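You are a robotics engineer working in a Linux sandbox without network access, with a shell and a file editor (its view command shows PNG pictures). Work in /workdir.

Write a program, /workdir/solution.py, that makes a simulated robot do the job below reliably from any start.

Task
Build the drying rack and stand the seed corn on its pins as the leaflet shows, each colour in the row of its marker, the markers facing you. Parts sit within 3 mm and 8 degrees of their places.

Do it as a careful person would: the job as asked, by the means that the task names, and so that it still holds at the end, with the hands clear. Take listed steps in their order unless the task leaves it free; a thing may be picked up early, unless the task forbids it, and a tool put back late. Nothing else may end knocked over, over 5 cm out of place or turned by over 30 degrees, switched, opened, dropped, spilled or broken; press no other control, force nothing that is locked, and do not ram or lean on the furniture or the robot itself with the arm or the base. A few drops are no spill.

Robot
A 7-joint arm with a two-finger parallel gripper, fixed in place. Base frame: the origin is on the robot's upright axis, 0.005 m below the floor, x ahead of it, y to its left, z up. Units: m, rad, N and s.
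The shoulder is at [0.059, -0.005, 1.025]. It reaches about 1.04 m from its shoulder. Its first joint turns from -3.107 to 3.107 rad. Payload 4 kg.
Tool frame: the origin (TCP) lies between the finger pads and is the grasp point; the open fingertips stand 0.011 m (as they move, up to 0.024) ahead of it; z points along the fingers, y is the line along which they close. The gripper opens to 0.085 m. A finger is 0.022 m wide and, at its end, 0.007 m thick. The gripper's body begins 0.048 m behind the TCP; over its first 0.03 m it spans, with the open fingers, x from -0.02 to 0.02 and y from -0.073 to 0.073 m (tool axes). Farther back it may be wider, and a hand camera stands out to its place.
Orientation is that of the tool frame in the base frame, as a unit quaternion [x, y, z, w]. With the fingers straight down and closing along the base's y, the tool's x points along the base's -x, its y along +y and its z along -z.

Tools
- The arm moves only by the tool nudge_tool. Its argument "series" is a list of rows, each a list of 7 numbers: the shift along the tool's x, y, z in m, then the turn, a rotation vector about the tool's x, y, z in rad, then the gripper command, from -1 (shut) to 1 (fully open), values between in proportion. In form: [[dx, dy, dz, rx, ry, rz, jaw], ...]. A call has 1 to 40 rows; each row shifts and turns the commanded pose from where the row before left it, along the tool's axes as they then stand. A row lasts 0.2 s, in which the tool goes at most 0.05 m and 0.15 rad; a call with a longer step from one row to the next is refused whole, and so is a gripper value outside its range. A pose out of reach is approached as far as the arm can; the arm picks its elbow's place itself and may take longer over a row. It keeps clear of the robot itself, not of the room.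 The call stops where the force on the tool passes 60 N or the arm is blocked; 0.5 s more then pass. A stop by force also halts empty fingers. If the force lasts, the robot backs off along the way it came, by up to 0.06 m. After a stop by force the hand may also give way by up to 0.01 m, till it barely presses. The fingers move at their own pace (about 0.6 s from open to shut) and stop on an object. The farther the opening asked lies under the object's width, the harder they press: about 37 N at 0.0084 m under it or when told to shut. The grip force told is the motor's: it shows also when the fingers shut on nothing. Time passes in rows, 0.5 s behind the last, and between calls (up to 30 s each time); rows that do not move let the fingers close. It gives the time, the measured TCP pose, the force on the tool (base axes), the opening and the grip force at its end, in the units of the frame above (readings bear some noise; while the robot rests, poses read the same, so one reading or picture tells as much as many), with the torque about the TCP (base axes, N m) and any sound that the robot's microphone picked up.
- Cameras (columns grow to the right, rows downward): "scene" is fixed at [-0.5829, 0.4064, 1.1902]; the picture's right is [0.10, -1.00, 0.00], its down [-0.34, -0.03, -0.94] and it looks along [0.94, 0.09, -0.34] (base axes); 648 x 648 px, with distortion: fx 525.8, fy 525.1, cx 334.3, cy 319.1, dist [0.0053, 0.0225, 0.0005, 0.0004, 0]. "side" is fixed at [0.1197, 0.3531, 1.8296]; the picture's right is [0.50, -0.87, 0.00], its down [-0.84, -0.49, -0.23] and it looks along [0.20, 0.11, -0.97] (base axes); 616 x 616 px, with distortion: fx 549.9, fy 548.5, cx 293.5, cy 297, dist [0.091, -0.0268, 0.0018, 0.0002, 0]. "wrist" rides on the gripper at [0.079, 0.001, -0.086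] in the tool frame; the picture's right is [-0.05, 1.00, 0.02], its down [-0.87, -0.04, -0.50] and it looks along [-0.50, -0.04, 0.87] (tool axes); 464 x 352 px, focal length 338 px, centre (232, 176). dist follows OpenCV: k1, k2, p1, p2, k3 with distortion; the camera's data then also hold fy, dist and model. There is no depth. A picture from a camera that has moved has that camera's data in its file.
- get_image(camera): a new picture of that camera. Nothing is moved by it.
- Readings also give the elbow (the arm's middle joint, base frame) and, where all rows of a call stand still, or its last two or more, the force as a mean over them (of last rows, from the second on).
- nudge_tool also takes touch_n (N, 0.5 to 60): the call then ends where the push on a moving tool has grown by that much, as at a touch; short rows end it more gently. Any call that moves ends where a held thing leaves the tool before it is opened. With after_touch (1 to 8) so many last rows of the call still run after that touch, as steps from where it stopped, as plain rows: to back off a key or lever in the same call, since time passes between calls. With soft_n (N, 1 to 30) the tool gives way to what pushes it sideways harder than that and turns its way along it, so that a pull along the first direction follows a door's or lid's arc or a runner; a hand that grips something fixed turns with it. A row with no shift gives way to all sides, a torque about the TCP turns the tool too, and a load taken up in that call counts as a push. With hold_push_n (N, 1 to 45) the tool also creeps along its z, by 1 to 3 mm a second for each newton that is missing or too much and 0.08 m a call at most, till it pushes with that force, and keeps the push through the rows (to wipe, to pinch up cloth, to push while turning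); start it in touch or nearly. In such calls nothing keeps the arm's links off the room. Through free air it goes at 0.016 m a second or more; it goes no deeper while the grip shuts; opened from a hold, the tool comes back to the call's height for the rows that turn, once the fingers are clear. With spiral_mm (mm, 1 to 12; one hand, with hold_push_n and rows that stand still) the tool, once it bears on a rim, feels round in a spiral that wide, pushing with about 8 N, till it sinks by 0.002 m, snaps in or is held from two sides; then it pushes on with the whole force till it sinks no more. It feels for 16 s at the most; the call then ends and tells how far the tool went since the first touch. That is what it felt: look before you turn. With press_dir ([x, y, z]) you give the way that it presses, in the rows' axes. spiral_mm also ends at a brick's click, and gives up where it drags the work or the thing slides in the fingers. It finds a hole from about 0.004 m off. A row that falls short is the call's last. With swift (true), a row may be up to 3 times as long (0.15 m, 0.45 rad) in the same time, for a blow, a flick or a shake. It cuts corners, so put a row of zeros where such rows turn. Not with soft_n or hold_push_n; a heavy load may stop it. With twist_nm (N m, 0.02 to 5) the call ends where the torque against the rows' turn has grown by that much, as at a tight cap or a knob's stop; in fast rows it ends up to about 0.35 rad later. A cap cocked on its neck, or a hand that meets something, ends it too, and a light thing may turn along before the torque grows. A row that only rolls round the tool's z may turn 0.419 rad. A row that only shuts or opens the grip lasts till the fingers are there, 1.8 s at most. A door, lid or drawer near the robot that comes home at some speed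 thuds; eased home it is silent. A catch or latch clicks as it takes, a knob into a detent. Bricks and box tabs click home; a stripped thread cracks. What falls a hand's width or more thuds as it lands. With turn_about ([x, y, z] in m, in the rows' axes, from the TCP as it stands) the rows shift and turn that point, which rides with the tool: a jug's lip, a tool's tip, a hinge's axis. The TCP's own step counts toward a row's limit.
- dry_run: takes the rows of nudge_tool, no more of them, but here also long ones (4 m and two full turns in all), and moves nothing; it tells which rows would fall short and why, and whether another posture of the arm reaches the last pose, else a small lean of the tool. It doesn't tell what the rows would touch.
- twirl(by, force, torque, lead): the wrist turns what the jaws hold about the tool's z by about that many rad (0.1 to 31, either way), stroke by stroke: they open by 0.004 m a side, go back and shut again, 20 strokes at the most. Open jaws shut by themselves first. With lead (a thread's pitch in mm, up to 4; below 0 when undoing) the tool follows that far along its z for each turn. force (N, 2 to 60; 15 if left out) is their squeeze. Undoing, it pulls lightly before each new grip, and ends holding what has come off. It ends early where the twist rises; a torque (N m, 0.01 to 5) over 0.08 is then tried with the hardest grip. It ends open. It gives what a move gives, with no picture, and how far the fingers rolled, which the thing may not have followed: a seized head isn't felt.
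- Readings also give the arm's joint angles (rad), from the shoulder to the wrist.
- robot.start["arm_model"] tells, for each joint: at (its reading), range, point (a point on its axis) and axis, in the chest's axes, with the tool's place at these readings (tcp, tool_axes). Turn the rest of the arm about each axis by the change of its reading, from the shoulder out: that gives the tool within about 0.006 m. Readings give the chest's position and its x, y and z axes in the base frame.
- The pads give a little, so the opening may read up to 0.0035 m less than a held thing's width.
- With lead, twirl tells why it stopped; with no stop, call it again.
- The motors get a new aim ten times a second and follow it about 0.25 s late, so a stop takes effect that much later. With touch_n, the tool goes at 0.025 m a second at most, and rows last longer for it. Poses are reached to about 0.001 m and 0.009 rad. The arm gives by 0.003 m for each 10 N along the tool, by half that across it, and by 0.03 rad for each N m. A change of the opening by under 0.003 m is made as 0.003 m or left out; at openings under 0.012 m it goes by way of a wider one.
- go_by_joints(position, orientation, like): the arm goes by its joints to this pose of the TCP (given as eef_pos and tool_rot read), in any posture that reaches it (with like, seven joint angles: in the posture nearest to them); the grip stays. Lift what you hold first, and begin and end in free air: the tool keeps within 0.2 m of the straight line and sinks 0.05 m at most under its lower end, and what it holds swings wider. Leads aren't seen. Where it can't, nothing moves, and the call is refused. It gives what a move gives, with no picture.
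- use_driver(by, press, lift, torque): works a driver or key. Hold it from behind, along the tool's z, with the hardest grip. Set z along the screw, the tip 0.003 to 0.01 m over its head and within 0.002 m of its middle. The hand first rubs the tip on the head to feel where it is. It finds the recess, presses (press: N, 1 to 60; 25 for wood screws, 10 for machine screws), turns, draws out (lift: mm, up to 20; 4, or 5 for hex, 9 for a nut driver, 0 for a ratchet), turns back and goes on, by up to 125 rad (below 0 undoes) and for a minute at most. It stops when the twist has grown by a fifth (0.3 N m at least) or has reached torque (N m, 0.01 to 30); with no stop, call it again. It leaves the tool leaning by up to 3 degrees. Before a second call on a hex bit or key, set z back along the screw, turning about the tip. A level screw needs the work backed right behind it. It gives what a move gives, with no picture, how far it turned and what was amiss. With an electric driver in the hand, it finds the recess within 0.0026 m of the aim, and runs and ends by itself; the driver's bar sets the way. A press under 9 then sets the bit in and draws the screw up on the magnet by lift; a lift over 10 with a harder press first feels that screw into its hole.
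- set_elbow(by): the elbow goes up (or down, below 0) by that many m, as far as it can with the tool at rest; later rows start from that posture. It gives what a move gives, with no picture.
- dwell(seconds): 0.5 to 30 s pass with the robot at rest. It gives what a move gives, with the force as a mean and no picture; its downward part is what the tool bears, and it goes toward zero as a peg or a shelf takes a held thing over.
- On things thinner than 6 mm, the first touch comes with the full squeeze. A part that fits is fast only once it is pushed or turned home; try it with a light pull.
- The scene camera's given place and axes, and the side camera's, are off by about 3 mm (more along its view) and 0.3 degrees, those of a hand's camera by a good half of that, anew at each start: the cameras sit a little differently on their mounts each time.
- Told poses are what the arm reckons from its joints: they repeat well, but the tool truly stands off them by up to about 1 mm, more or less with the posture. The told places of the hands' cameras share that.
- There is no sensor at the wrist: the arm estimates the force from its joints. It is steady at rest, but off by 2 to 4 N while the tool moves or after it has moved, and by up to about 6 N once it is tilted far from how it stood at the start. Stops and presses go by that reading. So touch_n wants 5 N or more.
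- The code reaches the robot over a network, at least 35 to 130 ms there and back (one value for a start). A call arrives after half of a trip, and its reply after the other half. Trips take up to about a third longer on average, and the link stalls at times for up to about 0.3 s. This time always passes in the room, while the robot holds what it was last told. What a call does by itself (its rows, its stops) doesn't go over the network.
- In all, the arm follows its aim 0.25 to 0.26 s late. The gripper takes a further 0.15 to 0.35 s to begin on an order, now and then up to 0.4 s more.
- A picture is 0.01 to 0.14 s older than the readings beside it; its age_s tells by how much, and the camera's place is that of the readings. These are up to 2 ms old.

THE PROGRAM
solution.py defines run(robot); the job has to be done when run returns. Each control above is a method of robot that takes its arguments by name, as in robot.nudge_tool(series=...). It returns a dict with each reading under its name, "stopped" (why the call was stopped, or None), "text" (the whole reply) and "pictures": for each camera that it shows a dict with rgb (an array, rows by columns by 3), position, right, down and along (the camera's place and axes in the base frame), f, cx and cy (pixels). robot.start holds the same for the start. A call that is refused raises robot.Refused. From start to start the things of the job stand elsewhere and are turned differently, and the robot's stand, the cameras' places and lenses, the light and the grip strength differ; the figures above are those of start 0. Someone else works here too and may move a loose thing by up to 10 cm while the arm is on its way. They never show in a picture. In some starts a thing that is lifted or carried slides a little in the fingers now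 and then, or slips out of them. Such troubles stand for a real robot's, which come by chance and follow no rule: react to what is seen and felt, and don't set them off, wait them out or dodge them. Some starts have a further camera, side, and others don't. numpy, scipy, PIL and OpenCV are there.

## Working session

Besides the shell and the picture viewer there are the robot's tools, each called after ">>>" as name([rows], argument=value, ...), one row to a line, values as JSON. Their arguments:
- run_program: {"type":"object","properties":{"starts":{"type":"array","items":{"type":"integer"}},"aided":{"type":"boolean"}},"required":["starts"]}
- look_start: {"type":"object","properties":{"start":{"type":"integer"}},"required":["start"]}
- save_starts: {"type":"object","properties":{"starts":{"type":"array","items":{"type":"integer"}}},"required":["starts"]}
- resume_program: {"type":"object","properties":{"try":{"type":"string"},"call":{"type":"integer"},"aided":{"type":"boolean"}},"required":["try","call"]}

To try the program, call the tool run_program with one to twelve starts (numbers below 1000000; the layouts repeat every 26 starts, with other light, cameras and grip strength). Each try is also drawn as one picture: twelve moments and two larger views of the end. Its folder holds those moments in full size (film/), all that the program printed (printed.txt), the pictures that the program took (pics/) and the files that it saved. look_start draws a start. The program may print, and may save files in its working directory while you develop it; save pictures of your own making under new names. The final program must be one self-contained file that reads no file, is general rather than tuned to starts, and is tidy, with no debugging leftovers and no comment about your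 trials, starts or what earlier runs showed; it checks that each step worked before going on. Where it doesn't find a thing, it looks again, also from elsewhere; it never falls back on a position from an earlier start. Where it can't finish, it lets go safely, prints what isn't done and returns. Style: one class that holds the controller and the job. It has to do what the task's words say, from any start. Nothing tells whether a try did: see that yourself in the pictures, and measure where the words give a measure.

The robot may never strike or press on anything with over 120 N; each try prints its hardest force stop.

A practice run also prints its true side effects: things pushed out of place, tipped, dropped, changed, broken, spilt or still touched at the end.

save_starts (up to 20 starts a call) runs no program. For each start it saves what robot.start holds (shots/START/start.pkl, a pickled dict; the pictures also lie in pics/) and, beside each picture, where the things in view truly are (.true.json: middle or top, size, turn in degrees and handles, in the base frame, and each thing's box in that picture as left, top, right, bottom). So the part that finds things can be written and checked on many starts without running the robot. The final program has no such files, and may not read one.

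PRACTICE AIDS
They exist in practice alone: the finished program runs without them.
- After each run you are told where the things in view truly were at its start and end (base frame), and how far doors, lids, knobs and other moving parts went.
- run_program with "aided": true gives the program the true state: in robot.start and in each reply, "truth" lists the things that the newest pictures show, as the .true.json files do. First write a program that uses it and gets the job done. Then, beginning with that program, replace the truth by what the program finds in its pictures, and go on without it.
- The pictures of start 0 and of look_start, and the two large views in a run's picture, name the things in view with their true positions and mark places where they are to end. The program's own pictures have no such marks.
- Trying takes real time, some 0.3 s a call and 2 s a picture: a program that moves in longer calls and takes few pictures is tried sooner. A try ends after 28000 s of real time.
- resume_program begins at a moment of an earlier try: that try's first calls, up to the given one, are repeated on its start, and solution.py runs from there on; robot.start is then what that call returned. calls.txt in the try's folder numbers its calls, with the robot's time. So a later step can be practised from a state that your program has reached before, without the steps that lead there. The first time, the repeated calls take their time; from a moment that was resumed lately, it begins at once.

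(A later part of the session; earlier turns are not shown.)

```bash
cd /workdir && cat src/60_plan.py src/70_job.py
```

```text
    # ------------------------------------------------------------------ planning

    def headroom(self, points):
        """How high the lowest of some points is over the table and the mats."""
        mats = sample(self.floor.heights, self.cells(points)) if self.floor else 0
        return (points[:, 2] - self.table - mats).min()

    def clearance(self, tool, opening, own=None, hold=None):
        """The gap between the hand and everything but its own part, up to 0.04 m. With a hold,
        that part counts with the hand. Little room over the ground is enough."""
        boxes, into = self.hand_boxes(opening), inverse(tool)
        points = carry(tool, corners(boxes))
        if hold is not None:
            points = np.vstack([points, carry(tool @ inverse(hold), self.shapes[own.kind].skin)])
        gap = min(0.04, 4 * (self.headroom(points) - 0.5 * MM))
        low, high = points.min(0) - 0.04, points.max(0) + 0.04
        for part in self.parts:
            skin = self.skin(part)
            if part is not own and (skin.max(0) > low).all() and (skin.min(0) < high).all():
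                near = skin[((skin > low) & (skin < high)).all(1)]
                gap = min(self.distance(part, points).min(), box_distance(carry(into, near), boxes).min(initial=gap))
        return gap

    def grasps(self, part):
        """Ways to hold a part as it rests, each with the tool's pose in the part's frame and a cost."""
        shape, grasps = self.shapes[part.kind], []
        up = part.pose[2, :3]
        for x, z, width, across, cost in GRIP_PLACES[part.kind]:
            rolls = np.array([0, 180]) * DEG + (across == "x") * np.pi / 2
            if part.kind == "ear":
                rolls = np.arange(0, 360, 15) * DEG if up[2] > 0.98 else rolls + bearing(up)
            width *= self.mm
            for roll, pitch in product(rolls, PITCHES):
                axes = turn(roll * Z) @ turn(pitch * Y) @ FINGERS_DOWN
                lean = np.arccos(np.clip(-up @ axes[:, 2], -1, 1))
                if lean > MOST_LEAN or abs(up @ axes[:, 1]) > 0.35:
                    continue
                tips = np.array([x, 0, z]) * self.mm + GRIP_DEPTH * axes[:, 2]
                ends = tips + np.array(list(product((-0.011, 0.011), (-width / 2 - 0.011, 0, width / 2 + 0.011), [0]))) @ axes.T
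                lack = max(0, 2.5 * MM - self.headroom(carry(part.pose, ends)))
                hold = pose(tips + lack * up - finger_tip(width) * axes[:, 2], axes)
                if lack < 14 * MM and box_distance(carry(inverse(hold), shape.skin), self.hand_boxes(width + 0.01)).min() > 2 * MM:
                    grasps.append(SimpleNamespace(hold=hold, width=width, cost=cost + 40 * lack))
        return grasps

    def effort(self, tool):
        """The cost of working at a tool pose, for the arm's reach and the hand's lean."""
        lean = np.arccos(np.clip(-tool[2, 2], -1, 1))
        if lean > MOST_LEAN:
            return np.inf
        strain = max(self.strain(tool), self.strain(shifted(tool, 0.07 * Z)))
        return strain ** 2 + lean ** 2 + 0.3 * lean if strain < 1 else np.inf

    def plan(self, part, goals, least=0.5 * MM):
        """The cheapest way to take a part and set it down at one of some poses, or None."""
        known = {}

        def measure(what, tool, *more):
            key = (what.__name__, (tool.round(3) + 0.0).tobytes())
            if key not in known:
                known[key] = what(tool, *more)
            return known[key]

        def tightness(gap):
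            return 3 * max(0, 1 - gap / (9 * MM)) ** 2 if gap > least else np.inf

        pairs = []
        for grasp in self.grasps(part):
            failures = sum(np.allclose(part.pose @ grasp.hold, tool, atol=0.015) for tool in self.failed_grasps)
            cost = grasp.cost + failures + measure(self.effort, part.pose @ grasp.hold)
            if cost < np.inf:
                pairs += [(cost + measure(self.effort, goal @ grasp.hold), grasp, goal) for goal in goals]
        best, lowest = None, np.inf
        for cost, grasp, goal in sorted(pairs, key=lambda pair: pair[0]):
            if cost >= lowest:
                break
            gap = measure(self.clearance, part.pose @ grasp.hold, grasp.width + FINGER_PLAY, part)
            cost += tightness(gap)
            if cost < lowest:
                cost += tightness(measure(self.clearance, goal @ grasp.hold, grasp.width + FINGER_PLAY, part))
            if cost < lowest:
                best, lowest = SimpleNamespace(part=part, grasp=grasp, goal=goal, gap=gap, cost=cost), cost
        return best

    def free_spots(self, part, radius, keep_off=()):
        """A few places on bare, level ground within easy reach, with much room round them."""
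        floor, places = self.floor, self.floor.places
        level = self.gaps(~floor.bare | (floor.table == 0) | (abs(self.gaps(floor.mats)) < 3 * MM))
        room = self.gaps(self.footprint([self.skin(other) for other in self.parts if other is not part] + list(keep_off)))
        score = (np.minimum(room, 0.12) + np.minimum(level - radius, 0.02) - 0.04 * norm(places - self.middle(part))
                 - 0.5 * np.maximum(abs(norm((places - self.shoulder)[..., :2]) - 0.56) - 0.05, 0))
        score[(level < radius) | (room < radius + 0.012)] = -np.inf
        spots = []
        while len(spots) < 6 and score.max() > -np.inf:
            spots.append(places[np.unravel_index(score.argmax(), score.shape)])
            score[norm(places - spots[-1]) < 0.08] = -np.inf
        return spots

    def plan_upright(self, part, spots):
        plans = (self.plan(part, [pose(spot, turn(yaw * Z)) for yaw in np.arange(0, 360, 30) * DEG]) for spot in spots)
        return next(filter(None, plans), None)

    def plan_aside(self, part, keep_off=()):
        """A way to set a part down in the open: upright, or else lying so that it can be stood up next."""
        shape, before = self.shapes[part.kind], part.pose
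        stands = self.free_spots(part, norm(shape.skin[shape.skin[:, 2] < 5 * MM]).max() + 5 * MM, keep_off)
        plan = self.plan_upright(part, stands)
        if plan or before[2, 2] > 0.9:
            return plan
        lying, plans = shifted(before, -np.append(self.middle(part)[:2], self.skin(part)[:, 2].min())), []
        for spot, yaw in product(self.free_spots(part, shape.radius, keep_off)[:4], (-1.5, -1.0, 1.0, 1.5)):
            yaw += self.azimuth(spot) + np.pi - bearing(before[:3, 2])
            plan = self.plan(part, [pose(spot, turn(yaw * Z)) @ lying])
            if plan:
                part.pose = plan.goal
                then = self.plan_upright(part, [spot] + stands)
                part.pose = before
                plan.cost += 3 + (then.cost if then else 20)
                plans.append(plan)
        return min(plans, key=lambda plan: plan.cost, default=None)

    def plan_room(self, part):
        """A way to set aside an ear or marker that stands too close to a part."""
        near = [(self.distance(part, self.skin(other)).min(), other) for other in self.neighbours(part, 0.05)
                if other.colour in COLOURS and not other.seat]
        plans = (self.plan_aside(other) for gap, other in sorted(near, key=lambda pair: pair[0]) if gap < 0.05)
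        return next(filter(None, plans), None)

    def plan_base_path(self, angle):
        """Poses that turn the base by about an angle, sliding it clear of what stands round it,
        and their cost. Ears and markers in the way cost less, as they can be set aside."""
        small = [part for part in self.loose() if part.colour in COLOURS]
        large = [part for part in self.loose() if part.colour not in COLOURS] + [self.leaflet]
        fixed = np.minimum(self.gaps(self.floor.mats) + 3 * MM, self.gaps(self.footprint(map(self.skin, large))))
        movable = self.gaps(self.footprint(map(self.skin, small)))
        beyond, centre = self.gaps(self.floor.table), self.base.pose[:3, 3]
        rim = self.skin(self.base)[self.shapes["base"].skin[:, 2] < MM] - centre
        steps = np.arange(-20, 21) * 4 * MM
        shifts = np.stack(np.meshgrid(steps, steps, [0], indexing="ij"), -1)[:, :, 0]
        yaws = np.concatenate([np.zeros(4), np.sign(angle) * np.arange(0, abs(angle) + FACING / 2, 5 * DEG)])
        stride = -0.05 * np.hypot(*np.mgrid[-3:4, -3:4]) ** 1.5
        costs, totals = [np.where(norm(shifts) < MM, 0.0, 1e6)], [np.full(shifts.shape[:2], np.inf)]
        for yaw in yaws[1:]:
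            cells = self.cells(centre + shifts[:, :, None] + rim @ turn(yaw * Z).T)
            overhang = np.maximum(sample(beyond, cells).max(-1), 0)
            cost = (8 * np.maximum(0, 1 - sample(fixed, cells).min(-1) / 0.016) ** 2 + (overhang / 0.06) ** 4
                    + 4 * np.clip(1 - sample(movable, cells).min(-1) / 0.02, 0, 0.65) ** 2)
            costs.append(ndimage.grey_erosion(costs[-1], structure=stride) + cost)
            totals.append(costs[-1] + 40 * norm(shifts) + 1000 * overhang + 12 * ((yaw - angle) / FACING) ** 2
                          + 1e6 * (abs(yaw - angle) > 0.8 * FACING))
        last, i, j = np.unravel_index(np.argmin(totals), np.shape(totals))
        path = []
        for k in range(last, 0, -1):
            path.append(pose(centre + shifts[i, j], turn(yaws[k] * Z) @ self.base.pose[:3, :3]))
            before = np.pad(costs[k - 1], 3, constant_values=np.inf)[i:i + 7, j:j + 7] - stride
            i, j = np.add((i - 3, j - 3), np.unravel_index(before.argmin(), before.shape))
        return np.min(totals), path[::-1]

    # ------------------------------------------------------------------ handling

    def pick(self, plan):
        """Takes a part and lifts it, after a last look from right above it."""
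        part, grasp = plan.part, plan.grasp
        tips = carry(part.pose @ grasp.hold, finger_tip(grasp.width) * Z)
        skin = self.skin(part)
        depth = skin[norm((skin - tips)[:, :2]) < 0.05, 2].max() - tips[2] + 0.012
        self.travel(shifted(part.pose @ grasp.hold, max(depth, 0.04) * Z), grasp.width + FINGER_PLAY + np.clip(plan.gap - 2 * MM, 0, 0.01))
        if self.refit(part, [self.look()], 1.5, level=True) < 0.8 * SURE:
            self.rise(0.05)
            raise RuntimeError(f"the {self.name(part)} is no longer where it was")
        tool = part.pose @ grasp.hold
        self.move(shifted(tool, (depth - 6 * MM) * Z), 0.01)
        self.move(tool, 4 * MM, touch_n=9)
        if self.tool[2, 3] - tool[2, 3] < 5 * MM:
            opening = self.opening
            self.grip(0)
            if abs(self.opening - grasp.width) < 0.2 * grasp.width + 2 * MM:
                self.held, self.hold = part, inverse(part.pose) @ self.tool
                self.hold = self.centred(self.hold, grasp.hold)
                part.width, part.origin = self.opening, part.pose
                self.rise(0.025, 5 * MM)
                self.rise(0.045)
                self.check_hold()
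                return
            self.grip(opening)
        self.failed_grasps.append(tool)
        self.rise(depth + 0.02)
        raise RuntimeError(f"the fingers did not get hold of the {self.name(part)}")

    @staticmethod
    def centred(hold, planned):
        """A hold after the fingers have drawn the part to their middle and squared it."""
        off = inverse(planned) @ hold
        return planned @ pose(off[:3, 3] * (1, 0, 1), turn(turn_of(off) * Y))

    def see_hold(self, view):
        """Measures how the part sits between the fingers now."""
        contact = carry(self.tool, (finger_tip(self.opening) - GRIP_DEPTH) * Z)
        for slack in (1, 3):
            if self.fit([self.held], [view], (2 * slack, 0.4, 2 * slack), (1, 3 * slack, 0.3), self.tool[:3, :3], contact) > SURE:
                self.hold = inverse(self.held.pose) @ self.tool
                return
            self.held.pose = self.tool @ inverse(self.hold)

    def lower(self, goal, depth):
        """Lowers the held part to a pose, feeling its way over the last stretch. Gives how far above it stopped."""
        tool = goal @ self.hold
        for height in (0.012, 0.004):
            self.move(shifted(tool, (depth + height) * Z), 0.01)
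        self.move(shifted(tool, -5 * MM * Z), 2 * MM, touch_n=8)
        self.check_hold()
        return self.tool[2, 3] - tool[2, 3]

    def release(self):
        part, self.held, self.hold = self.held, None, None
        gap = self.clearance(self.tool, self.opening + FINGER_PLAY, part)
        self.grip(self.opening + FINGER_PLAY + np.clip(gap, 2 * MM, 0.01))
        self.rise(0.02, 5 * MM)
        self.rise(max(0.02, self.skin(part)[:, 2].max() + 0.045 - self.tool[2, 3]))

    def set_down(self, goal):
        self.travel(shifted(goal @ self.hold, 0.04 * Z))
        self.see_hold(self.look())
        self.lower(goal, 0.012)
        self.release()

    def let_go(self):
        """Puts a part that is still in the hand back where it came from."""
        try:
            if self.held:
                self.set_down(self.held.origin)
        except RuntimeError as trouble:
            print(f"While putting a part back: {trouble}.")

    def seat_pose(self, seat):
        """Where a seat is: on the base, or on the rail that bears its pin."""
        place = self.base.pose @ seat.pose
        if seat.colour in COLOURS and seat.needs[0].part:
            rail = seat.needs[0].part.pose
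            pins = carry(rail, np.array([(x, 0, RAIL_TOP) for x in PIN_X]) * self.mm)
            place[:2, 3] = pins[norm(pins - place[:3, 3]).argmin(), :2]
        return place

    def insert(self, seat, turned):
        """Brings the held part to its seat and lets go once it is home. False if it won't go in."""
        depth = ENTRY_DEPTH[seat.kind] * self.mm
        self.travel(shifted(self.seat_pose(seat) @ turned @ self.hold, (depth + HOVER[seat.kind]) * Z))
        for aside in SEARCH_STEPS:
            view = self.look()
            self.see_hold(view)
            if not self.track_rack([view], 1.5):
                raise RuntimeError("the rack is no longer where it was")
            if seat.colour in COLOURS:
                self.fit([seat.needs[0].part], [view], (0.7, 0.5, 0.1), 0.05, self.base.pose[:3, :3])
            goal = shifted(self.seat_pose(seat) @ turned, turn(bearing(self.tool[:3, 0]) * Z) @ (*aside, 0) * MM)
            if self.lower(goal, depth) < 2.5 * MM:
                self.release()
                return True
            self.move(shifted(goal @ self.hold, (depth + HOVER[seat.kind]) * Z), 0.01)
        return False

    def check_seat(self, seat, part, views):
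        """Notes whether a part sits in a seat, as the views show it."""
        place, seen = self.seat_pose(seat), self.refit(part, views, 2)
        off = inverse(place) @ part.pose
        tilt, yaw = np.arccos(min(1, off[2, 2])), wrap(bearing(off[:3, 0]), SYMMETRY[part.kind] * DEG)
        most = (2 if part.colour == "wood" else 7) * DEG
        sits = seen > 0.8 * SURE and norm(off[:2, 3]) < 3 * MM and abs(off[2, 3]) < 4 * MM and tilt < most
        sits = sits and (part.kind == "ear" or abs(yaw) < most)
        seat.part, part.seat = (part, seat) if sits else (None, None)
        return sits

    # ------------------------------------------------------------------ the job

    def facing_error(self):
        """The turn that would make the base's long side face the robot."""
        return wrap(self.azimuth(self.middle(self.base)) - bearing(self.base.pose[:3, 1]), np.pi)

    def face_base(self):
        """Turns the base to face the robot, if it doesn't; what is in its way is set aside first."""
        for _ in range(10):
            try:
                self.find_rack()
                angle = self.facing_error()
                if abs(angle) < FACING:
                    break
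                ways = [angle] + [angle - np.sign(angle) * np.pi] * int(abs(angle) > 50 * DEG)
                _, path = min(map(self.plan_base_path, ways), key=lambda way: way[0])
                swept = [self.new_part("base", place) for place in path]
                in_way = [part for part in self.loose() if part.colour in COLOURS
                          and min(self.distance(base, self.skin(part)).min() for base in swept[4:]) < 8 * MM]
                if in_way:
                    self.set_aside(in_way[0], [self.skin(base) for base in swept])
                else:
                    self.drag_base(path)
            except RuntimeError as trouble:
                print(f"While turning the base: {trouble}.")
                self.let_go()
        if self.base.pose[:3, 1] @ (self.middle(self.base) - self.shoulder) < 0:
            self.base.pose = self.base.pose @ HALF_TURN

    def set_aside(self, part, keep_off=()):
        self.inspect(self.middle(part))
        if any(part is other for other in self.parts):
            plan = self.plan_aside(part, keep_off)
            if not plan:
                raise RuntimeError(f"there is no way to set the {self.name(part)} aside")
            self.pick(plan)
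            self.set_down(plan.goal)

    def drag_base(self, path):
        """Slides the base through poses by its rim, one finger in a slot, watching how it follows."""
        opening = (BASE_HALF[0] - SLOT_X + SLOT_HALF[0]) * self.mm - 7.2 * MM
        grip_at = (SLOT_X * self.mm + 3.6 * MM + opening / 2, 0, BASE_TOP * self.mm - 6 * MM + finger_tip(opening))
        holds = [end @ pose(grip_at, tool_axes(yaw)) @ pose(0.035 * X)
                 for end in (np.eye(4), HALF_TURN) for yaw in (np.pi / 2, -np.pi / 2)]

        def cost(hold):
            tools = [place @ hold for place in path]
            return sum(min(self.effort(tool), 5) + 5 * (self.clearance(tool, opening, self.base) < 4 * MM) for tool in tools)

        hold = min(holds, key=cost)
        self.travel(shifted(self.base.pose @ hold, 0.04 * Z), opening)
        if not self.track_rack([self.look()], 1.5):
            raise RuntimeError("the base is no longer where it was")
        for height in (0.02, 0.01):
            self.move(shifted(self.base.pose @ hold, height * Z), 0.01)
        self.move(self.base.pose @ hold, 2 * MM, touch_n=10)
        if self.tool[2, 3] - (self.base.pose @ hold)[2, 3] < 3 * MM:
            self.grip(0)
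            self.rise(3 * MM)
            for place in path + path[-1:]:
                goal = place @ inverse(self.base.pose) @ self.tool
                goal[2, 3] = self.tool[2, 3]
                if np.allclose(goal, self.tool, atol=2 * MM):
                    continue
                if self.clearance(goal, opening, self.base) < 2 * MM or not self.move(goal, 5 * MM, touch_n=20):
                    break
                self.base.pose = place
                if self.fit([self.base], [self.look()], (2, 2, 0.5), (0.01, 0.01, 3), pivot=self.tool[:3, 3]) < SURE:
                    break
            self.rise(-3 * MM)
            self.grip(opening)
            self.move(pose(self.tool[:3, 3], (self.base.pose @ hold)[:3, :3]))
        self.rise(0.02, 5 * MM)
        self.rise(0.05)

    def lay_out_seats(self, rows, steps):
        """Lists the places of all parts on the base, in the leaflet's order."""
        def seat(kind, colour, position, needs, yaw=0.0):
            self.seats.append(SimpleNamespace(kind=kind, colour=colour, needs=needs, part=None, tries=0,
                                              pose=pose(np.array(position) * self.mm, turn(yaw * Z))))
            return self.seats[-1]

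        sides = [seat("side", "wood", (x, 0, SLOT_FLOOR), [], np.pi / 2) for x in (SLOT_X, -SLOT_X)]
        levels = SLOT_FLOOR + np.array(STEP_TOPS) - NOTCH_DEPTH - LAP_DEPTH
        rails = [seat("rail", "wood", (0, y, z), sides) for y, z in zip(NOTCH_X, levels)]
        for kind, pins in (("marker", PIN_X[:1]), ("ear", PIN_X[1:])):
            for colour, x in product(steps, pins):
                row = rows.index(colour)
                seat(kind, colour, (x, NOTCH_X[row], levels[row] + RAIL_TOP), [rails[row]])

    def plan_for(self, seat):
        """The best next move toward filling a seat: straight there, or to a place for a better grip."""
        parts = [part for part in self.loose() if (part.kind, part.colour) == (seat.kind, seat.colour)]
        place = self.seat_pose(seat)
        parts = [part for part in parts if norm((part.pose - place)[:2, 3]) < 0.03] or parts
        goals = [place @ pose(axes=turn(yaw * DEG * Z)) for yaw in range(0, 360, SYMMETRY[seat.kind])]
        stages = (lambda part: self.plan(part, goals),
                  lambda part: self.plan(part, [place @ HALF_TURN]) if part.kind == "side" else self.plan_aside(part),
                  self.plan_room,
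                  lambda part: self.plan(part, goals, -4 * MM))
        for stage in stages:
            plans = [plan for plan in map(stage, parts) if plan]
            if plans:
                return min(plans, key=lambda plan: plan.cost)
        raise RuntimeError(f"no {self.name(seat)} is within reach")

    def fill(self, seat):
        """Makes one move toward filling a seat, and checks how it came out."""
        if not any((part.kind, part.colour) == (seat.kind, seat.colour) for part in self.loose()):
            seat.tries += 2
            self.complete(self.scan(0.04 * seat.tries), self.middle(self.base), WORK_AREA)
        self.inspect(self.middle(self.plan_for(seat).part))
        plan = self.plan_for(seat)
        turned = inverse(self.seat_pose(seat)) @ plan.goal
        self.pick(plan)
        if norm(turned[:3, 3]) > MM:
            self.set_down(plan.goal)
        elif self.insert(seat, turned):
            self.check_seat(seat, plan.part, self.find_rack())
        else:
            raise RuntimeError(f"the {self.name(seat)} did not go home")

    def next_seat(self):
        return next((seat for seat in self.seats if not seat.part and seat.tries < MOST_TRIES
                     and all(other.part for other in seat.needs)), None)

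    def build(self):
        """Fills the seats in their order. When none is left, it checks the whole rack once more."""
        while seat := self.next_seat():
            seat.tries += 1
            try:
                self.fill(seat)
            except RuntimeError as trouble:
                print(f"Trying again: {trouble}.")
                self.let_go()
                self.find_rack()
            if not self.next_seat():
                views = self.find_rack()
                for seat in self.seats:
                    if seat.part:
                        self.check_seat(seat, seat.part, views)

    def run(self):
        try:
            self.find_base()
            self.survey()
            self.lay_out_seats(*self.read_leaflet())
            self.face_base()
            self.build()
        except (RuntimeError, self.robot.Refused) as trouble:
            print(f"Giving up: {trouble}.")
            self.let_go()
        undone = [self.name(seat) for seat in self.seats if not seat.part]
        if not self.seats:
            print("Not done: the rack is not built.")
        elif undone:
            print("Not in place:", ", ".join(undone))
        elif abs(self.facing_error()) > 1.5 * FACING:
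            print("Not done: the rack is built, but does not face the robot.")
        else:
            print("The rack is built and filled.")


def run(robot):
    RackBuilder(robot).run()
```

```bash
cd /workdir && cat dev.py ds.py mk.py ed.py mont.py t_plan.py
```

```text
# ---- development wrapper (never part of the final file)
import pickle as _pk, copy as _cp, time as _tm, traceback as _tb, sys as _sys
np.set_printoptions(precision=2, suppress=True, linewidth=220)
_LOG = open("log.txt", "w", buffering=1)
def P(T):
    return "[%.1f %.1f %.1f | yaw %.2f tilt %.2f]" % (*(T[:3, 3] * 1e3), bearing(T[:3, 0]) / DEG, np.arccos(np.clip(T[2, 2], -1, 1)) / DEG)
class Spy:
    def __init__(s, r):
        s._r = r; s.start = dict(r.start); s.Refused = r.Refused; s.n = 0; s.truth = None; s.t = 0
        s.start.setdefault("arm_model", {'point': [[0.06, 0.0, -0.1284], [0.0587, -0.0052, 0.0], [0.117, -0.026, 0.2012], [0.1736, -0.0353, 0.4037], [0.3226, 0.0839, 0.3196], [0.3998, 0.142, 0.2762], [0.3999, 0.1424, 0.1087]], 'tcp': [0.4001, 0.1426, -0.0333]})
    def __getattr__(s, name):
        def f(**k):
            o = getattr(s._r, name)(**k); s.n += 1; s.t = o.get("time", s.t)
            if name == "get_image": s.truth = o.get("truth")
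            if "eef_pos" in o: s.last = o
            extra = [l for l in o["text"].split("\n") if l.split(":")[0] not in ("time", "eef_pos", "tool_rot", "ft_force", "torque", "gripper_width", "gripper_force", "joint angles", "elbow", "joints allow a turn about the tool's z of", "chest position", "chest axes", "taken", "every row is in reach")]
            extra = [l for l in extra if "mean" not in l]
            if extra: L("   >>", name, {a: b for a, b in k.items() if a != "series"}, " / ".join(extra)[:260])
            return o
        return f
_print = print
def print(*a): L("PRINT", *a); _print(*a)
def L(*a): _print("%d %.0fs" % (SPY.n, SPY.t), *a, file=_LOG)
class Dev(RackBuilder):
    def __init__(s, robot):
        s.meta = []; s.snaps = []; s.states = []
        super().__init__(robot)
    def make_view(s, picture, tool, opening):
        v = super().make_view(picture, tool, opening); v.id = len(s.meta)
        s.meta.append(({k: x for k, x in picture.items() if k != "rgb"}, tool, opening, SPY.truth, SPY.n)); return v
    def true_of(s, part):
        T = [t for t in SPY.truth or [] if part.kind in t["name"]]
        if not T: return ""
        t = min(T, key=lambda t: norm(t["centre"] - s.middle(part))); d = (s.middle(part) - t["centre"]) * 1e3
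        return "TRUE%s t%s" % ((d @ np.column_stack([heading(bearing(s.tool[:3, 0])), heading(bearing(s.tool[:3, 0]) + np.pi / 2), Z])).round(1), t["tilt"]) if norm(d) < 30 else ""
    def state(s):
        d = {k: v for k, v in s.__dict__.items() if k not in ("robot", "meta", "snaps", "floor", "states")}
        return _pk.dumps(d)
    def fit(s, group, views, *a, **k):
        who = [_sys._getframe(i).f_code.co_name for i in (1, 2)]
        if "hunt" in who: return super().fit(group, views, *a, **k)
        part = group[0]; st = s.state(); before = part.pose.copy(); m0 = s.middle(part); r = super().fit(group, views, *a, **k)
        s.snaps.append(dict(n=SPY.n, group=[i for g in group for i, p in enumerate(s.parts) if p is g], state=st, after=[p.pose for p in group], views=[v.id for v in views], a=a, k=k, fix=s.camera_fix, scale=s.scale, who=who, r=r))
        if "inspect" not in who or r < .65 or norm(s.middle(part) - m0) > .003:
            L("  f#%d" % (len(s.snaps) - 1), who[who[0] == "refit"], s.name(part), "v%d" % views[-1].id, "%.2f" % r, "d", ((s.middle(part) - m0) * 1e3).round(1), (turn_of(part.pose @ inverse(before)) / DEG).round(1), s.true_of(part))
        return r
    def mark(s, name):
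        s.states.append((SPY.n, name, s.state())); return "s#%d" % (len(s.states) - 1)
    def hunt(s, kind, colour, count, views, *a, **k):
        m = s.mark("hunt"); F = super().hunt(kind, colour, count, views, *a, **k)
        L("hunt", m, kind, colour, count, "v%d-%d" % (views[0].id, views[-1].id), ["%.2f%s" % (p.score, "" if p.pose[2, 2] > .9 else "L") for p in F], "MISSING" * (len(F) < count)); return F
    def calibrate(s, base, views):
        r = super().calibrate(base, views); L("cal %.2f %.3f" % (r, s.scale), P(base.pose), s.true_of(base)); return r
    def read_leaflet(s):
        r = super().read_leaflet(); L("leaflet", r, "v%d" % (len(s.meta) - 1)); return r
    def unwind(s):
        L("UNWIND", s.joints, _sys._getframe(1).f_code.co_name); super().unwind()
    def fill(s, seat):
        L("=== FILL", [q is seat for q in s.seats].index(True), s.name(seat), "try", seat.tries, s.mark("fill")); s.dump(); super().fill(seat)
    def pick(s, plan):
        t = plan.part.pose @ plan.grasp.hold; g = plan.goal @ plan.grasp.hold
        L("pick", s.mark("pick"), s.name(plan.part), P(plan.part.pose), "cost %.1f gap %.0f/%.0f lean %.0f/%.0f strain %.1f/%.1f" % (plan.cost, plan.gap * 1e3, 1e3 * s.clearance(g, plan.grasp.width + FINGER_PLAY, plan.part), np.arccos(-t[2, 2] * .999999) / DEG, np.arccos(-g[2, 2] * .999999) / DEG, s.strain(t), s.strain(g)), (plan.grasp.hold[:3, 3] * 1e3).round())
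        super().pick(plan); L("  held w %.1f" % (s.opening * 1e3), SPY.last["gripper_force"])
    def lower(s, goal, *a, **k):
        r = super().lower(goal, *a, **k); L("  lower short %.1f" % (r * 1e3), "xy", ((s.held.pose - goal)[:2, 3] * 1e3).round(1), "F", SPY.last["ft_force"], "JAM" * int(r > .0025)); return r
    def check_seat(s, seat, part, views):
        r = super().check_seat(seat, part, views); L("  seat", s.name(part), "ok" if r else "NOT SEATED", P(inverse(s.base.pose @ seat.pose) @ part.pose)); return r
    def drag_base(s, path):
        L("drag", s.mark("drag"), len(path), P(s.base.pose), P(path[-1])); super().drag_base(path)
    def dump(s):
        _pk.dump((s.meta, s.snaps), open("rec.pkl", "wb"))
        if s.floor: s.floor.layers = {}
        _pk.dump((s.states, s.floor), open("states.pkl", "wb"))
def run(robot):
    global SPY
    SPY = Spy(robot); b = Dev(SPY); t0 = _tm.time(); c0 = _tm.process_time()
    try: main(b)
    except Exception: L(_tb.format_exc()); print(_tb.format_exc()[-500:])
    finally: b.dump(); L("real %.0f cpu %.0f" % (_tm.time() - t0, _tm.process_time() - c0))
def main(b): b.run()
import pickle,glob,cv2,numpy as np,os
from core import *
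from mont import mont
np.set_printoptions(precision=2,suppress=True,linewidth=200)
def load(run):
    S=pickle.load(open(run+'/shots.pkl','rb'))
    fs=sorted(glob.glob(run+'/pics/*_wrist.png'))[1:]
    assert len(fs)==len(S)
    for s,f in zip(S,fs): s[1]['rgb']=cv2.imread(f)[:,:,::-1].copy()
    return S
RUNS=sorted(glob.glob('runs/005_*'))
class Fake:
    def __init__(s): s.start=pickle.load(open('/workdir/shots/0/start.pkl','rb'))
    def get_image(s,camera): return s.start
def mkb(): return RackBuilder(Fake())
def kind_of(t): return [k for k in ("base", "side", "rail", "marker", "ear") if k in t["name"]][0]
def col_of(t): return ([c for c in COLOURS if t["name"].startswith(c)] + ["wood"])[0]
def true_part(b,t):
    kind=kind_of(t); R = turn(Z * (t["yaw"] + (90 if kind == "side" else 0)) * DEG)
    p=b.new_part(kind, pose(np.array(t["centre"]) - b.shapes[kind].middle[2] * Z, R), col_of(t)); p.tilt=t['tilt']; p.centre=np.array(t['centre']); return p
def scene(r,cal=True):
    """builder, views (with .name), true parts"""
    S=load(r); b=mkb(); V=[]
    for n,p,o,t in S:
        v=b.make_view(p,pose(o['eef_pos'],Rotation.from_quat(o['tool_rot']).as_matrix()),o['gripper_width']); v.name=n; v.id=len(V); V.append(v)
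    b.mount=inverse(V[0].tool)@V[0].told
    T=[]
    for s in S:
        for t in s[3]:
            if not any(u['name']==t['name'] and norm(np.subtract(u['centre'],t['centre']))<.015 for u in T): T.append(t)
    T.sort(key=lambda t:'base' not in t['name'])
    b.set_scale(T[0]['size'][0]/.32); P=[true_part(b,t) for t in T]
    if cal: b.calibrate(P[0],[v for v in V if v.name in('cal','survey')])
    return b,V,P
def draw(b,v,parts,sc=2,col=(0,255,0),crop=None):
    im=cv2.resize(v.rgb,None,fx=sc,fy=sc,interpolation=cv2.INTER_CUBIC).clip(0,255).astype('u1')
    for p in parts:
        pts,_=b.outline(p,v,[])
        for u in (b.project(v,pts)+.5)*sc-.5: cv2.circle(im,tuple(np.clip(u,-9,9999).round().astype(int).tolist()),1 if sc>1.5 else 0,col,-1)
    if crop:
        c=(b.project(v,b.middle(parts[0]))*sc); im=cv2.getRectSubPix(im,(crop,crop),tuple(map(float,c)))
    return im
def rec(run):
    meta,snaps=pickle.load(open(run+'/rec.pkl','rb')); b=mkb()
    fs=sorted(glob.glob(run+'/pics/*_wrist.png'),key=lambda f:int(os.path.basename(f).split('_')[0]))[-len(meta):]
    class Vs(dict):
        def __missing__(s,i):
            p,tool,op,truth,n=meta[i]; p=dict(p,rgb=cv2.imread(fs[i])[:,:,::-1]); v=b.make_view(p,tool,op); v.id=i; v.truth=truth; v.n=n; v.raw=p['rgb']; s[i]=v; return v
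    V=Vs(); V.count=len(meta); b.mount=inverse(V[0].tool)@V[0].told
    if snaps: b.camera_fix=snaps[-1]['fix']; b.set_scale(snaps[-1]['scale'])
    return b,V,snaps
def setwhite(b,S):
    px=np.vstack([v.rgb[v.free>0][::17] for v in S]); m=px.min(1); lo,hi=np.percentile(m,(85,97)); b.white=np.median(px[(m>=lo)&(m<=hi)],0)
import glob,sys
def source(): return ''.join(open(f).read() for f in sorted(glob.glob('/workdir/src/*.py')))
if __name__=='__main__':
    s=source(); open('/workdir/core.py','w').write(s)
    if len(sys.argv)>1:
        if sys.argv[1]!='final':
            for f in sys.argv[1:]: s+='\n\n'+open(f).read()
        open('/workdir/solution.py','w').write(s)
import glob
def sub(a,b):
    fs=[f for f in glob.glob('/workdir/src/*.py') if a in open(f).read()]
    assert len(fs)==1,(fs,a[:70]); s=open(fs[0]).read(); assert s.count(a)==1,(s.count(a),a[:70]); open(fs[0],'w').write(s.replace(a,b))
def meth(name,new):
    """replace a whole method/function (new may be '' or hold several)"""
    import re
    for f in glob.glob('/workdir/src/*.py'):
        s=open(f).read(); m=re.search(r'^( *)(@staticmethod\n *)?def %s\(.*\n((\1 .*)?\n)*'%name,s,re.M)
        if m:
            new=new.strip('\n'); open(f,'w').write(s[:m.start()]+(new+('\n\n' if m.group(1) else '\n\n\n') if new else '')+s[m.end():]); return
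    assert 0,name
import cv2,numpy as np
def mont(ims,fn,cols=3,sc=1.5,rgb=True,labels=None):
    ims=[cv2.resize(np.ascontiguousarray(i[:,:,::-1] if rgb else i),None,fx=sc,fy=sc,interpolation=cv2.INTER_CUBIC if sc>=1 else cv2.INTER_AREA) for i in ims]
    h=max(i.shape[0] for i in ims); w=max(i.shape[1] for i in ims)
    ims=[cv2.copyMakeBorder(i,0,h-i.shape[0],0,w-i.shape[1],0) for i in ims]
    for k,i in enumerate(ims): cv2.putText(i,str(labels[k] if labels else k),(4,16),0,.55,(0,255,255),1)
    while len(ims)%cols: ims.append(np.zeros_like(ims[0]))
    cv2.imwrite(fn,np.vstack([np.hstack(ims[i:i+cols]) for i in range(0,len(ims),cols)]))
from ds import *
import time
ims=[]
for r in [RUNS[i] for i in (0,2,7,9)]:
    b,rows,steps=pickle.load(open('v/b%s.pkl'%r[-2:],'rb')); b.set_scale(b.scale); f=b.floor; t0=time.time()
    im=np.dstack([f.mats*120,f.table*70+f.bare*70,b.footprint(map(b.skin,b.parts))*255]).astype('u1'); out=r[-2:]
    a=b.facing_error()
    if abs(a)>FACING:
        ways=[a]+[a-np.sign(a)*np.pi]*int(abs(a)>50*DEG); c,path=min(map(b.plan_base_path,ways),key=lambda w:w[0])
        sw=[b.new_part('base',p) for p in path]
        for q in sw: cv2.polylines(im,[cv2.convexHull(b.cells(b.skin(q)).astype('i4'))],True,(255,255,0) if q is sw[-1] else (160,160,160))
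        gaps=[min(b.distance(q,b.skin(p)).min() for q in sw[4:]) for p in b.loose()]
        out+=' turn %d cost %d mat %.0f'%(a/DEG,c,1e3*min(sample(b.gaps(f.mats),b.cells(b.skin(q))).min() for q in sw))
        for p,g in zip(b.loose(),gaps):
            if g<.008:
                pl=b.plan_aside(p,[b.skin(q) for q in sw]); out+=' [%s %.0f %s]'%(b.name(p),g*1e3,pl and '%.1f'%pl.goal[2,2])
                if pl: p.pose=pl.goal; cv2.circle(im,b.cells(pl.goal[:3,3]).astype(int).tolist(),8,(255,255,255),2)
        b.base.pose=path[-1]
    if b.base.pose[:3,1]@(b.middle(b.base)-b.shoulder)<0: b.base.pose=b.base.pose@HALF_TURN
    b.lay_out_seats(steps[::-1],steps); out+='\n   '
    f.bare|=b.gaps(b.footprint(b.skin(p) for p in b.parts if p.kind=='rail'))<.012
    for s in b.seats:
        for k in range(4):
            try: pl=b.plan_for(s)
            except RuntimeError as e: out+=' FAIL'; break
            out+=' %s%.1f'%(s.kind[0],pl.cost); pl.part.pose=pl.goal; off=inverse(b.seat_pose(s))@pl.goal
            if norm(off[:3,3])<.001 and (s.kind!='side' or off[0,0]>0): s.part=pl.part; pl.part.seat=s; break
            out+='>' if pl.goal[2,2]>.9 else 'L>'; cv2.circle(im,b.cells(pl.goal[:3,3]).astype(int).tolist(),8,(255,0,0),2)
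    print(out,'%.0fs'%(time.time()-t0),flush=True); ims.append(im[::-1][:330,50:650])
mont(ims,'v/a.png',3,1,labels=[r[-2:] for r in RUNS])
```

```bash
cd /workdir && ls runs/008_start30 && grep -n "=== FILL\|PRINT\|seat \|lower\|held w\|>>" runs/008_start30/log.txt | cut -c1-190 | head -150
```

```text
calls.txt
film
film.png
log.txt
pics
printed.txt
rec.pkl
solution.py
states.pkl
27:91 169s    >> nudge_tool {'touch_n': 20} stopped in row 4: the held thing left the tool; the commanded pose is now the measured one
39:127 211s    >> nudge_tool {'touch_n': 20} stopped in row 3: the held thing left the tool; the commanded pose is now the measured one
52:172 266s === FILL 0 side try 1 s#12
57:186 291s   held w 9.5 28.2
60:192 303s    >> nudge_tool {'touch_n': 8} stopped in row 8: the force on the tool changed by as much as was asked; the commanded pose now lies on the row's line, as far along as the tool g
61:192 303s   lower short 4.6 xy [ 0.  -0.1] F [-2.5, -1.3, 0.9] JAM
64:197 309s    >> nudge_tool {'touch_n': 8} stopped in row 8: the force on the tool changed by as much as was asked; the commanded pose now lies on the row's line, as far along as the tool g
65:197 309s   lower short 3.5 xy [ 0.2 -0.5] F [-0.6, -1.1, -0.1] JAM
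68:202 315s    >> nudge_tool {'touch_n': 8} stopped in row 8: the force on the tool changed by as much as was asked; the commanded pose now lies on the row's line, as far along as the tool g
69:202 315s   lower short 4.7 xy [-0.5 -0.4] F [0.2, -1.2, 0.0] JAM
72:207 321s   lower short -1.5 xy [ 1. -0.] F [-1.8, 0.1, 6.8] 
74:215 332s   f#48 check_seat side v69 0.88 d [-0.7  0.3  3.1] [ 0.  -0.3 -0.1] TRUE[-1.7  0.3  1.2] t0
75:215 332s   seat side ok [-0.3 -0.9 1.2 | yaw -0.21 tilt 0.33]
76:215 332s === FILL 1 side try 1 s#14
79:229 357s   held w 9.5 28.1
82:235 368s    >> nudge_tool {'touch_n': 8} stopped in row 9: the force on the tool changed by as much as was asked; the commanded pose now lies on the row's line, as far along as the tool g
83:235 368s   lower short 4.2 xy [-0.3 -0.5] F [-0.7, 0.8, 0.4] JAM
86:240 375s    >> nudge_tool {'touch_n': 8} stopped in row 10: the force on the tool changed by as much as was asked; the commanded pose now lies on the row's line, as far along as the tool 
87:240 375s   lower short -1.4 xy [-0.  -0.6] F [-1.3, -0.1, 1.9] 
89:248 386s   f#58 check_seat side v75 0.88 d [-1.2  0.6  2. ] [0.3 0.2 0.3] TRUE[-1.  -0.5  0.7] t0
90:248 386s   seat side ok [0.3 -0.1 1.1 | yaw -0.00 tilt 0.51]
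91:248 386s === FILL 2 rail try 1 s#16
94:262 408s   held w 17.1 27.9
97:267 418s    >> nudge_tool {'touch_n': 8} stopped in row 9: the force on the tool changed by as much as was asked; the commanded pose now lies on the row's line, as far along as the tool g
98:267 418s   lower short 5.8 xy [0.2 0.2] F [-0.8, 0.0, -0.2] JAM
101:272 425s    >> nudge_tool {'touch_n': 8} stopped in row 9: the force on the tool changed by as much as was asked; the commanded pose now lies on the row's line, as far along as the tool 
102:272 425s   lower short 5.5 xy [0.6 0.2] F [-1.3, -0.2, 0.8] JAM
105:277 433s    >> nudge_tool {'touch_n': 8} stopped in row 10: the force on the tool changed by as much as was asked; the commanded pose now lies on the row's line, as far along as the tool
106:277 433s   lower short 2.7 xy [1.  0.4] F [-1.1, 0.3, 0.8] JAM
109:282 440s    >> nudge_tool {'touch_n': 8} stopped in row 7: the force on the tool changed by as much as was asked; the commanded pose now lies on the row's line, as far along as the tool 
110:282 440s   lower short 8.8 xy [-0.1  0. ] F [-1.3, -0.2, 1.2] JAM
113:287 447s    >> nudge_tool {'touch_n': 8} stopped in row 4: the force on the tool changed by as much as was asked; the commanded pose now lies on the row's line, as far along as the tool 
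114:287 447s   lower short 16.2 xy [ 0.  -0.2] F [-1.8, 0.2, -0.8] JAM
117:292 454s    >> nudge_tool {'touch_n': 8} stopped in row 8: the force on the tool changed by as much as was asked; the commanded pose now lies on the row's line, as far along as the tool 
118:292 454s   lower short 7.0 xy [-0.4 -0.3] F [-1.7, 0.1, 1.3] JAM
119:293 456s PRINT Trying again: the rail did not go home.
121:299 467s    >> nudge_tool {'touch_n': 8} stopped in row 11: the force on the tool changed by as much as was asked; the commanded pose now lies on the row's line, as far along as the tool
122:299 467s   lower short 1.1 xy [ 0.5 -0.3] F [-0.2, 0.2, -0.1] 
125:310 486s === FILL 2 rail try 2 s#18
128:324 509s    >> nudge_tool {} stopped in row 3: the held thing left the tool; the commanded pose is now the measured one
129:324 509s PRINT Trying again: the rail slipped out of the fingers.
131:329 518s === FILL 2 rail try 3 s#20
138:349 554s   held w 17.1 27.6
141:354 563s    >> nudge_tool {'touch_n': 8} stopped in row 12: the force on the tool changed by as much as was asked; the commanded pose now lies on the row's line, as far along as the tool
142:354 563s   lower short 1.7 xy [ 0.7 -0.5] F [-0.7, -1.5, 0.7] 
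144:362 577s   f#89 check_seat rail v101 0.91 d [-0.7 -0.1  0.4] [-2.8  2.2  0.1] TRUE[-0.5 -0.   2. ] t0
145:362 577s   seat rail NOT SEATED [0.1 -1.2 2.2 | yaw -0.18 tilt 3.75]
146:362 577s === FILL 2 rail try 4 s#23
150:376 599s   held w 17.1 27.9
153:381 606s    >> nudge_tool {'touch_n': 8} stopped in row 8: the force on the tool changed by as much as was asked; the commanded pose now lies on the row's line, as far along as the tool 
154:381 606s   lower short 7.9 xy [0.2 0.5] F [-0.5, -1.2, 1.2] JAM
157:386 614s    >> nudge_tool {'touch_n': 8} stopped in row 11: the force on the tool changed by as much as was asked; the commanded pose now lies on the row's line, as far along as the tool
158:386 614s   lower short 2.0 xy [0.9 0.3] F [0.2, -0.3, 0.2] 
160:394 627s   f#100 check_seat rail v109 0.90 d [-0.1  0.1  0.4] [-5.2  3.8 -0.4] TRUE[-0.1 -0.2  2.2] t0
161:394 627s   seat rail NOT SEATED [0.3 -1.5 2.3 | yaw -0.42 tilt 6.33]
162:394 627s === FILL 2 rail try 5 s#25
165:408 648s   held w 17.1 27.0
168:413 655s    >> nudge_tool {'touch_n': 8} stopped in row 11: the force on the tool changed by as much as was asked; the commanded pose now lies on the row's line, as far along as the tool
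169:413 655s   lower short 0.7 xy [ 0.2 -0.1] F [0.0, -0.3, 0.7] 
171:421 668s   f#109 check_seat rail v115 0.91 d [-1.  -0.2  1.4] [-3.1  1.6  0. ] TRUE[-0.2  0.5  2.2] t0
172:421 668s   seat rail NOT SEATED [-0.5 -1.1 2.0 | yaw -0.07 tilt 3.34]
173:421 668s === FILL 2 rail try 6 s#27
176:435 689s   held w 17.6 28.3
179:440 696s    >> nudge_tool {'touch_n': 8} stopped in row 9: the force on the tool changed by as much as was asked; the commanded pose now lies on the row's line, as far along as the tool 
180:440 696s   lower short 4.7 xy [0.5 0.8] F [-1.9, 0.1, 0.6] JAM
183:445 704s    >> nudge_tool {'touch_n': 8} stopped in row 11: the force on the tool changed by as much as was asked; the commanded pose now lies on the row's line, as far along as the tool
184:445 704s   lower short -0.0 xy [-0.4  0.5] F [-0.6, 0.9, -0.3] 
186:453 717s   f#120 check_seat rail v121 0.91 d [ 0.  -0.5  1.9] [-3.   1.2  0.1] TRUE[-0.6  1.5  1.8] t0
187:453 717s   seat rail NOT SEATED [-0.2 -0.9 2.0 | yaw -0.15 tilt 3.27]
188:453 717s === FILL 2 rail try 7 s#29
191:467 739s   held w 17.6 27.7
194:472 746s    >> nudge_tool {'touch_n': 8} stopped in row 11: the force on the tool changed by as much as was asked; the commanded pose now lies on the row's line, as far along as the tool
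195:472 746s   lower short 1.5 xy [0.4 0.2] F [-1.8, 0.0, 1.1] 
197:480 759s   f#129 check_seat rail v127 0.90 d [-0.4 -0.2  0.7] [-3.1  2.6 -0.1] TRUE[-1.3 -0.3  2.2] t0
198:480 759s   seat rail NOT SEATED [0.2 -0.8 2.3 | yaw -0.12 tilt 4.13]
199:480 759s === FILL 3 rail try 1 s#31
202:494 782s   held w 17.1 27.8
205:499 790s    >> nudge_tool {'touch_n': 8} stopped in row 12: the force on the tool changed by as much as was asked; the commanded pose now lies on the row's line, as far along as the tool
206:499 790s   lower short 0.9 xy [ 0.  -0.3] F [-0.7, 0.4, 1.0] 
208:507 803s   f#138 check_seat rail v133 0.90 d [-0.5 -0.6  0.8] [-0.1 -0.1  0.1] TRUE[-1.  -0.9  1.9] t0
209:507 803s   seat rail ok [0.4 -0.2 2.0 | yaw -0.22 tilt 0.29]
210:507 803s === FILL 4 rail try 1 s#33
213:521 826s   held w 17.1 27.7
216:526 835s    >> nudge_tool {'touch_n': 8} stopped in row 11: the force on the tool changed by as much as was asked; the commanded pose now lies on the row's line, as far along as the tool
217:526 835s   lower short 2.4 xy [ 1.1 -0.3] F [-0.7, -1.2, 0.6] 
219:534 848s   f#145 check_seat rail v139 0.89 d [-2.6  0.3 -0.9] [ 5.6 -4.3  0.1] TRUE[-1.6 -1.5  1.3] t0
220:534 848s   seat rail NOT SEATED [0.5 1.9 1.7 | yaw -0.12 tilt 7.29]
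221:534 848s === FILL 4 rail try 2 s#35
225:548 870s   held w 17.1 27.7
226:549 871s    >> nudge_tool {} stopped in row 3: the held thing left the tool; the commanded pose is now the measured one
227:549 871s PRINT Trying again: the rail slipped out of the fingers.
229:554 880s === FILL 4 rail try 3 s#37
235:603 967s   held w 17.1 27.8
238:608 976s    >> nudge_tool {'touch_n': 8} stopped in row 4: the force on the tool changed by as much as was asked; the commanded pose now lies on the row's line, as far along as the tool 
239:608 976s   lower short 14.0 xy [1.6 2.8] F [-1.4, -0.5, 1.7] JAM
243:613 982s    >> nudge_tool {'touch_n': 8} stopped in row 4: the force on the tool changed by as much as was asked; the commanded pose now lies on the row's line, as far along as the tool 
244:613 982s   lower short 22.6 xy [0.9 0.4] F [-0.6, 0.0, 0.1] JAM
248:618 989s    >> nudge_tool {'touch_n': 8} stopped in row 4: the force on the tool changed by as much as was asked; the commanded pose now lies on the row's line, as far along as the tool 
249:618 989s   lower short 13.7 xy [0.5 1.7] F [-1.4, -1.2, 3.2] JAM
253:623 996s    >> nudge_tool {'touch_n': 8} stopped in row 5: the force on the tool changed by as much as was asked; the commanded pose now lies on the row's line, as far along as the tool 
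254:623 996s   lower short 13.6 xy [0.5 0.3] F [-0.6, 0.7, 1.6] JAM
258:628 1004s    >> nudge_tool {'touch_n': 8} stopped in row 6: the force on the tool changed by as much as was asked; the commanded pose now lies on the row's line, as far along as the tool
259:628 1004s   lower short 13.1 xy [ 0.1 -0.1] F [-3.1, -3.4, 1.8] JAM
263:633 1010s    >> nudge_tool {'touch_n': 8} stopped in row 4: the force on the tool changed by as much as was asked; the commanded pose now lies on the row's line, as far along as the tool
264:633 1010s   lower short 16.8 xy [0.7 0.1] F [-1.1, 0.5, 1.0] JAM
265:634 1013s PRINT Trying again: the rail did not go home.
268:640 1022s    >> nudge_tool {'touch_n': 8} stopped in row 4: the force on the tool changed by as much as was asked; the commanded pose now lies on the row's line, as far along as the tool
269:640 1022s   lower short 15.9 xy [ 0.2 -0.2] F [-1.6, -1.3, 0.6] JAM
271:648 1035s === FILL 4 rail try 4 s#41
275:662 1059s   held w 17.1 27.4
278:667 1068s    >> nudge_tool {'touch_n': 8} stopped in row 11: the force on the tool changed by as much as was asked; the commanded pose now lies on the row's line, as far along as the too
279:667 1068s   lower short 5.5 xy [0.3 0.7] F [-1.3, -0.1, 1.0] JAM
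280:668 1070s    >> nudge_tool {} stopped in row 8: the held thing left the tool; the commanded pose is now the measured one
284:672 1076s PRINT Trying again: the rail slipped out of the fingers.
286:677 1085s === FILL 4 rail try 5 s#43
290:691 1106s   held w 17.1 28.0
293:696 1113s    >> nudge_tool {'touch_n': 8} stopped in row 11: the force on the tool changed by as much as was asked; the commanded pose now lies on the row's line, as far along as the too
294:696 1113s   lower short -0.2 xy [-0.2  0.3] F [-1.8, -0.2, 0.3] 
296:704 1127s   f#193 check_seat rail v186 0.88 d [-0.8 -0.9  2.3] [ 4.5 -3.6 -0.2] TRUE[-1.4 -0.8  1.6] t0
297:704 1127s   seat rail NOT SEATED [0.8 1.6 2.0 | yaw -0.02 tilt 5.98]
298:704 1127s === FILL 4 rail try 6 s#45
301:718 1149s   held w 17.1 27.8
304:723 1157s    >> nudge_tool {'touch_n': 8} stopped in row 11: the force on the tool changed by as much as was asked; the commanded pose now lies on the row's line, as far along as the too
305:723 1157s   lower short 0.5 xy [0.5 0.1] F [-1.4, -0.9, 1.9] 
307:731 1169s   f#201 check_seat rail v192 0.88 d [-0.  -0.6  1.4] [ 3.3 -2.8 -0.2] TRUE[-1.7 -1.6  1.7] t0
308:731 1169s   seat rail NOT SEATED [0.8 1.6 2.0 | yaw -0.16 tilt 4.83]
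309:731 1169s === FILL 4 rail try 7 s#47
312:745 1192s   held w 17.1 27.4
315:750 1199s    >> nudge_tool {'touch_n': 8} stopped in row 12: the force on the tool changed by as much as was asked; the commanded pose now lies on the row's line, as far along as the too
316:750 1199s   lower short 1.4 xy [-0.1 -0.1] F [-1.8, -2.1, 1.8] 
318:758 1211s   f#209 check_seat rail v198 0.89 d [-1.4 -0.3  0. ] [ 5.5 -3.9 -0. ] TRUE[-1.7 -0.1  1.3] t0
319:758 1211s   seat rail NOT SEATED [0.6 1.5 1.9 | yaw -0.13 tilt 6.59]
320:758 1211s === FILL 6 yellow marker try 1 s#49
323:773 1238s   held w 7.6 28.0
327:779 1249s    >> nudge_tool {'touch_n': 8} stopped in row 16: the force on the tool changed by as much as was asked; the commanded pose now lies on the row's line, as far along as the too
328:779 1249s   lower short 4.6 xy [-0.5  1.3] F [-1.8, -1.1, 2.4] JAM
332:784 1257s    >> nudge_tool {'touch_n': 8} stopped in row 15: the force on the tool changed by as much as was asked; the commanded pose now lies on the row's line, as far along as the too
333:784 1257s   lower short 5.0 xy [-0.1  0.6] F [-3.1, 0.0, -0.4] JAM
337:789 1264s    >> nudge_tool {'touch_n': 8} stopped in row 16: the force on the tool changed by as much as was asked; the commanded pose now lies on the row's line, as far along as the too
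338:789 1264s   lower short 4.6 xy [-0.2  0.4] F [-2.0, -0.5, 1.7] JAM
342:794 1269s    >> nudge_tool {'touch_n': 8} stopped in row 5: the force on the tool changed by as much as was asked; the commanded pose now lies on the row's line, as far along as the tool
343:794 1269s   lower short 24.3 xy [-0.3 -0.5] F [-2.2, 0.1, 1.7] JAM
347:799 1276s    >> nudge_tool {'touch_n': 8} stopped in row 15: the force on the tool changed by as much as was asked; the commanded pose now lies on the row's line, as far along as the too
348:799 1276s   lower short 4.3 xy [0.2 1.4] F [-1.7, 1.9, 1.6] JAM
352:804 1283s    >> nudge_tool {'touch_n': 8} stopped in row 16: the force on the tool changed by as much as was asked; the commanded pose now lies on the row's line, as far along as the too
353:804 1283s   lower short 4.8 xy [-0.5 -0.1] F [-2.9, -1.0, 0.9] JAM
354:805 1284s PRINT Trying again: the yellow marker did not go home.
356:811 1295s    >> nudge_tool {'touch_n': 8} stopped in row 11: the force on the tool changed by as much as was asked; the commanded pose now lies on the row's line, as far along as the too
357:811 1295s   lower short 0.2 xy [-0.   0.2] F [-1.4, -0.5, 0.1] 
359:819 1308s === FILL 6 yellow marker try 2 s#51
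```

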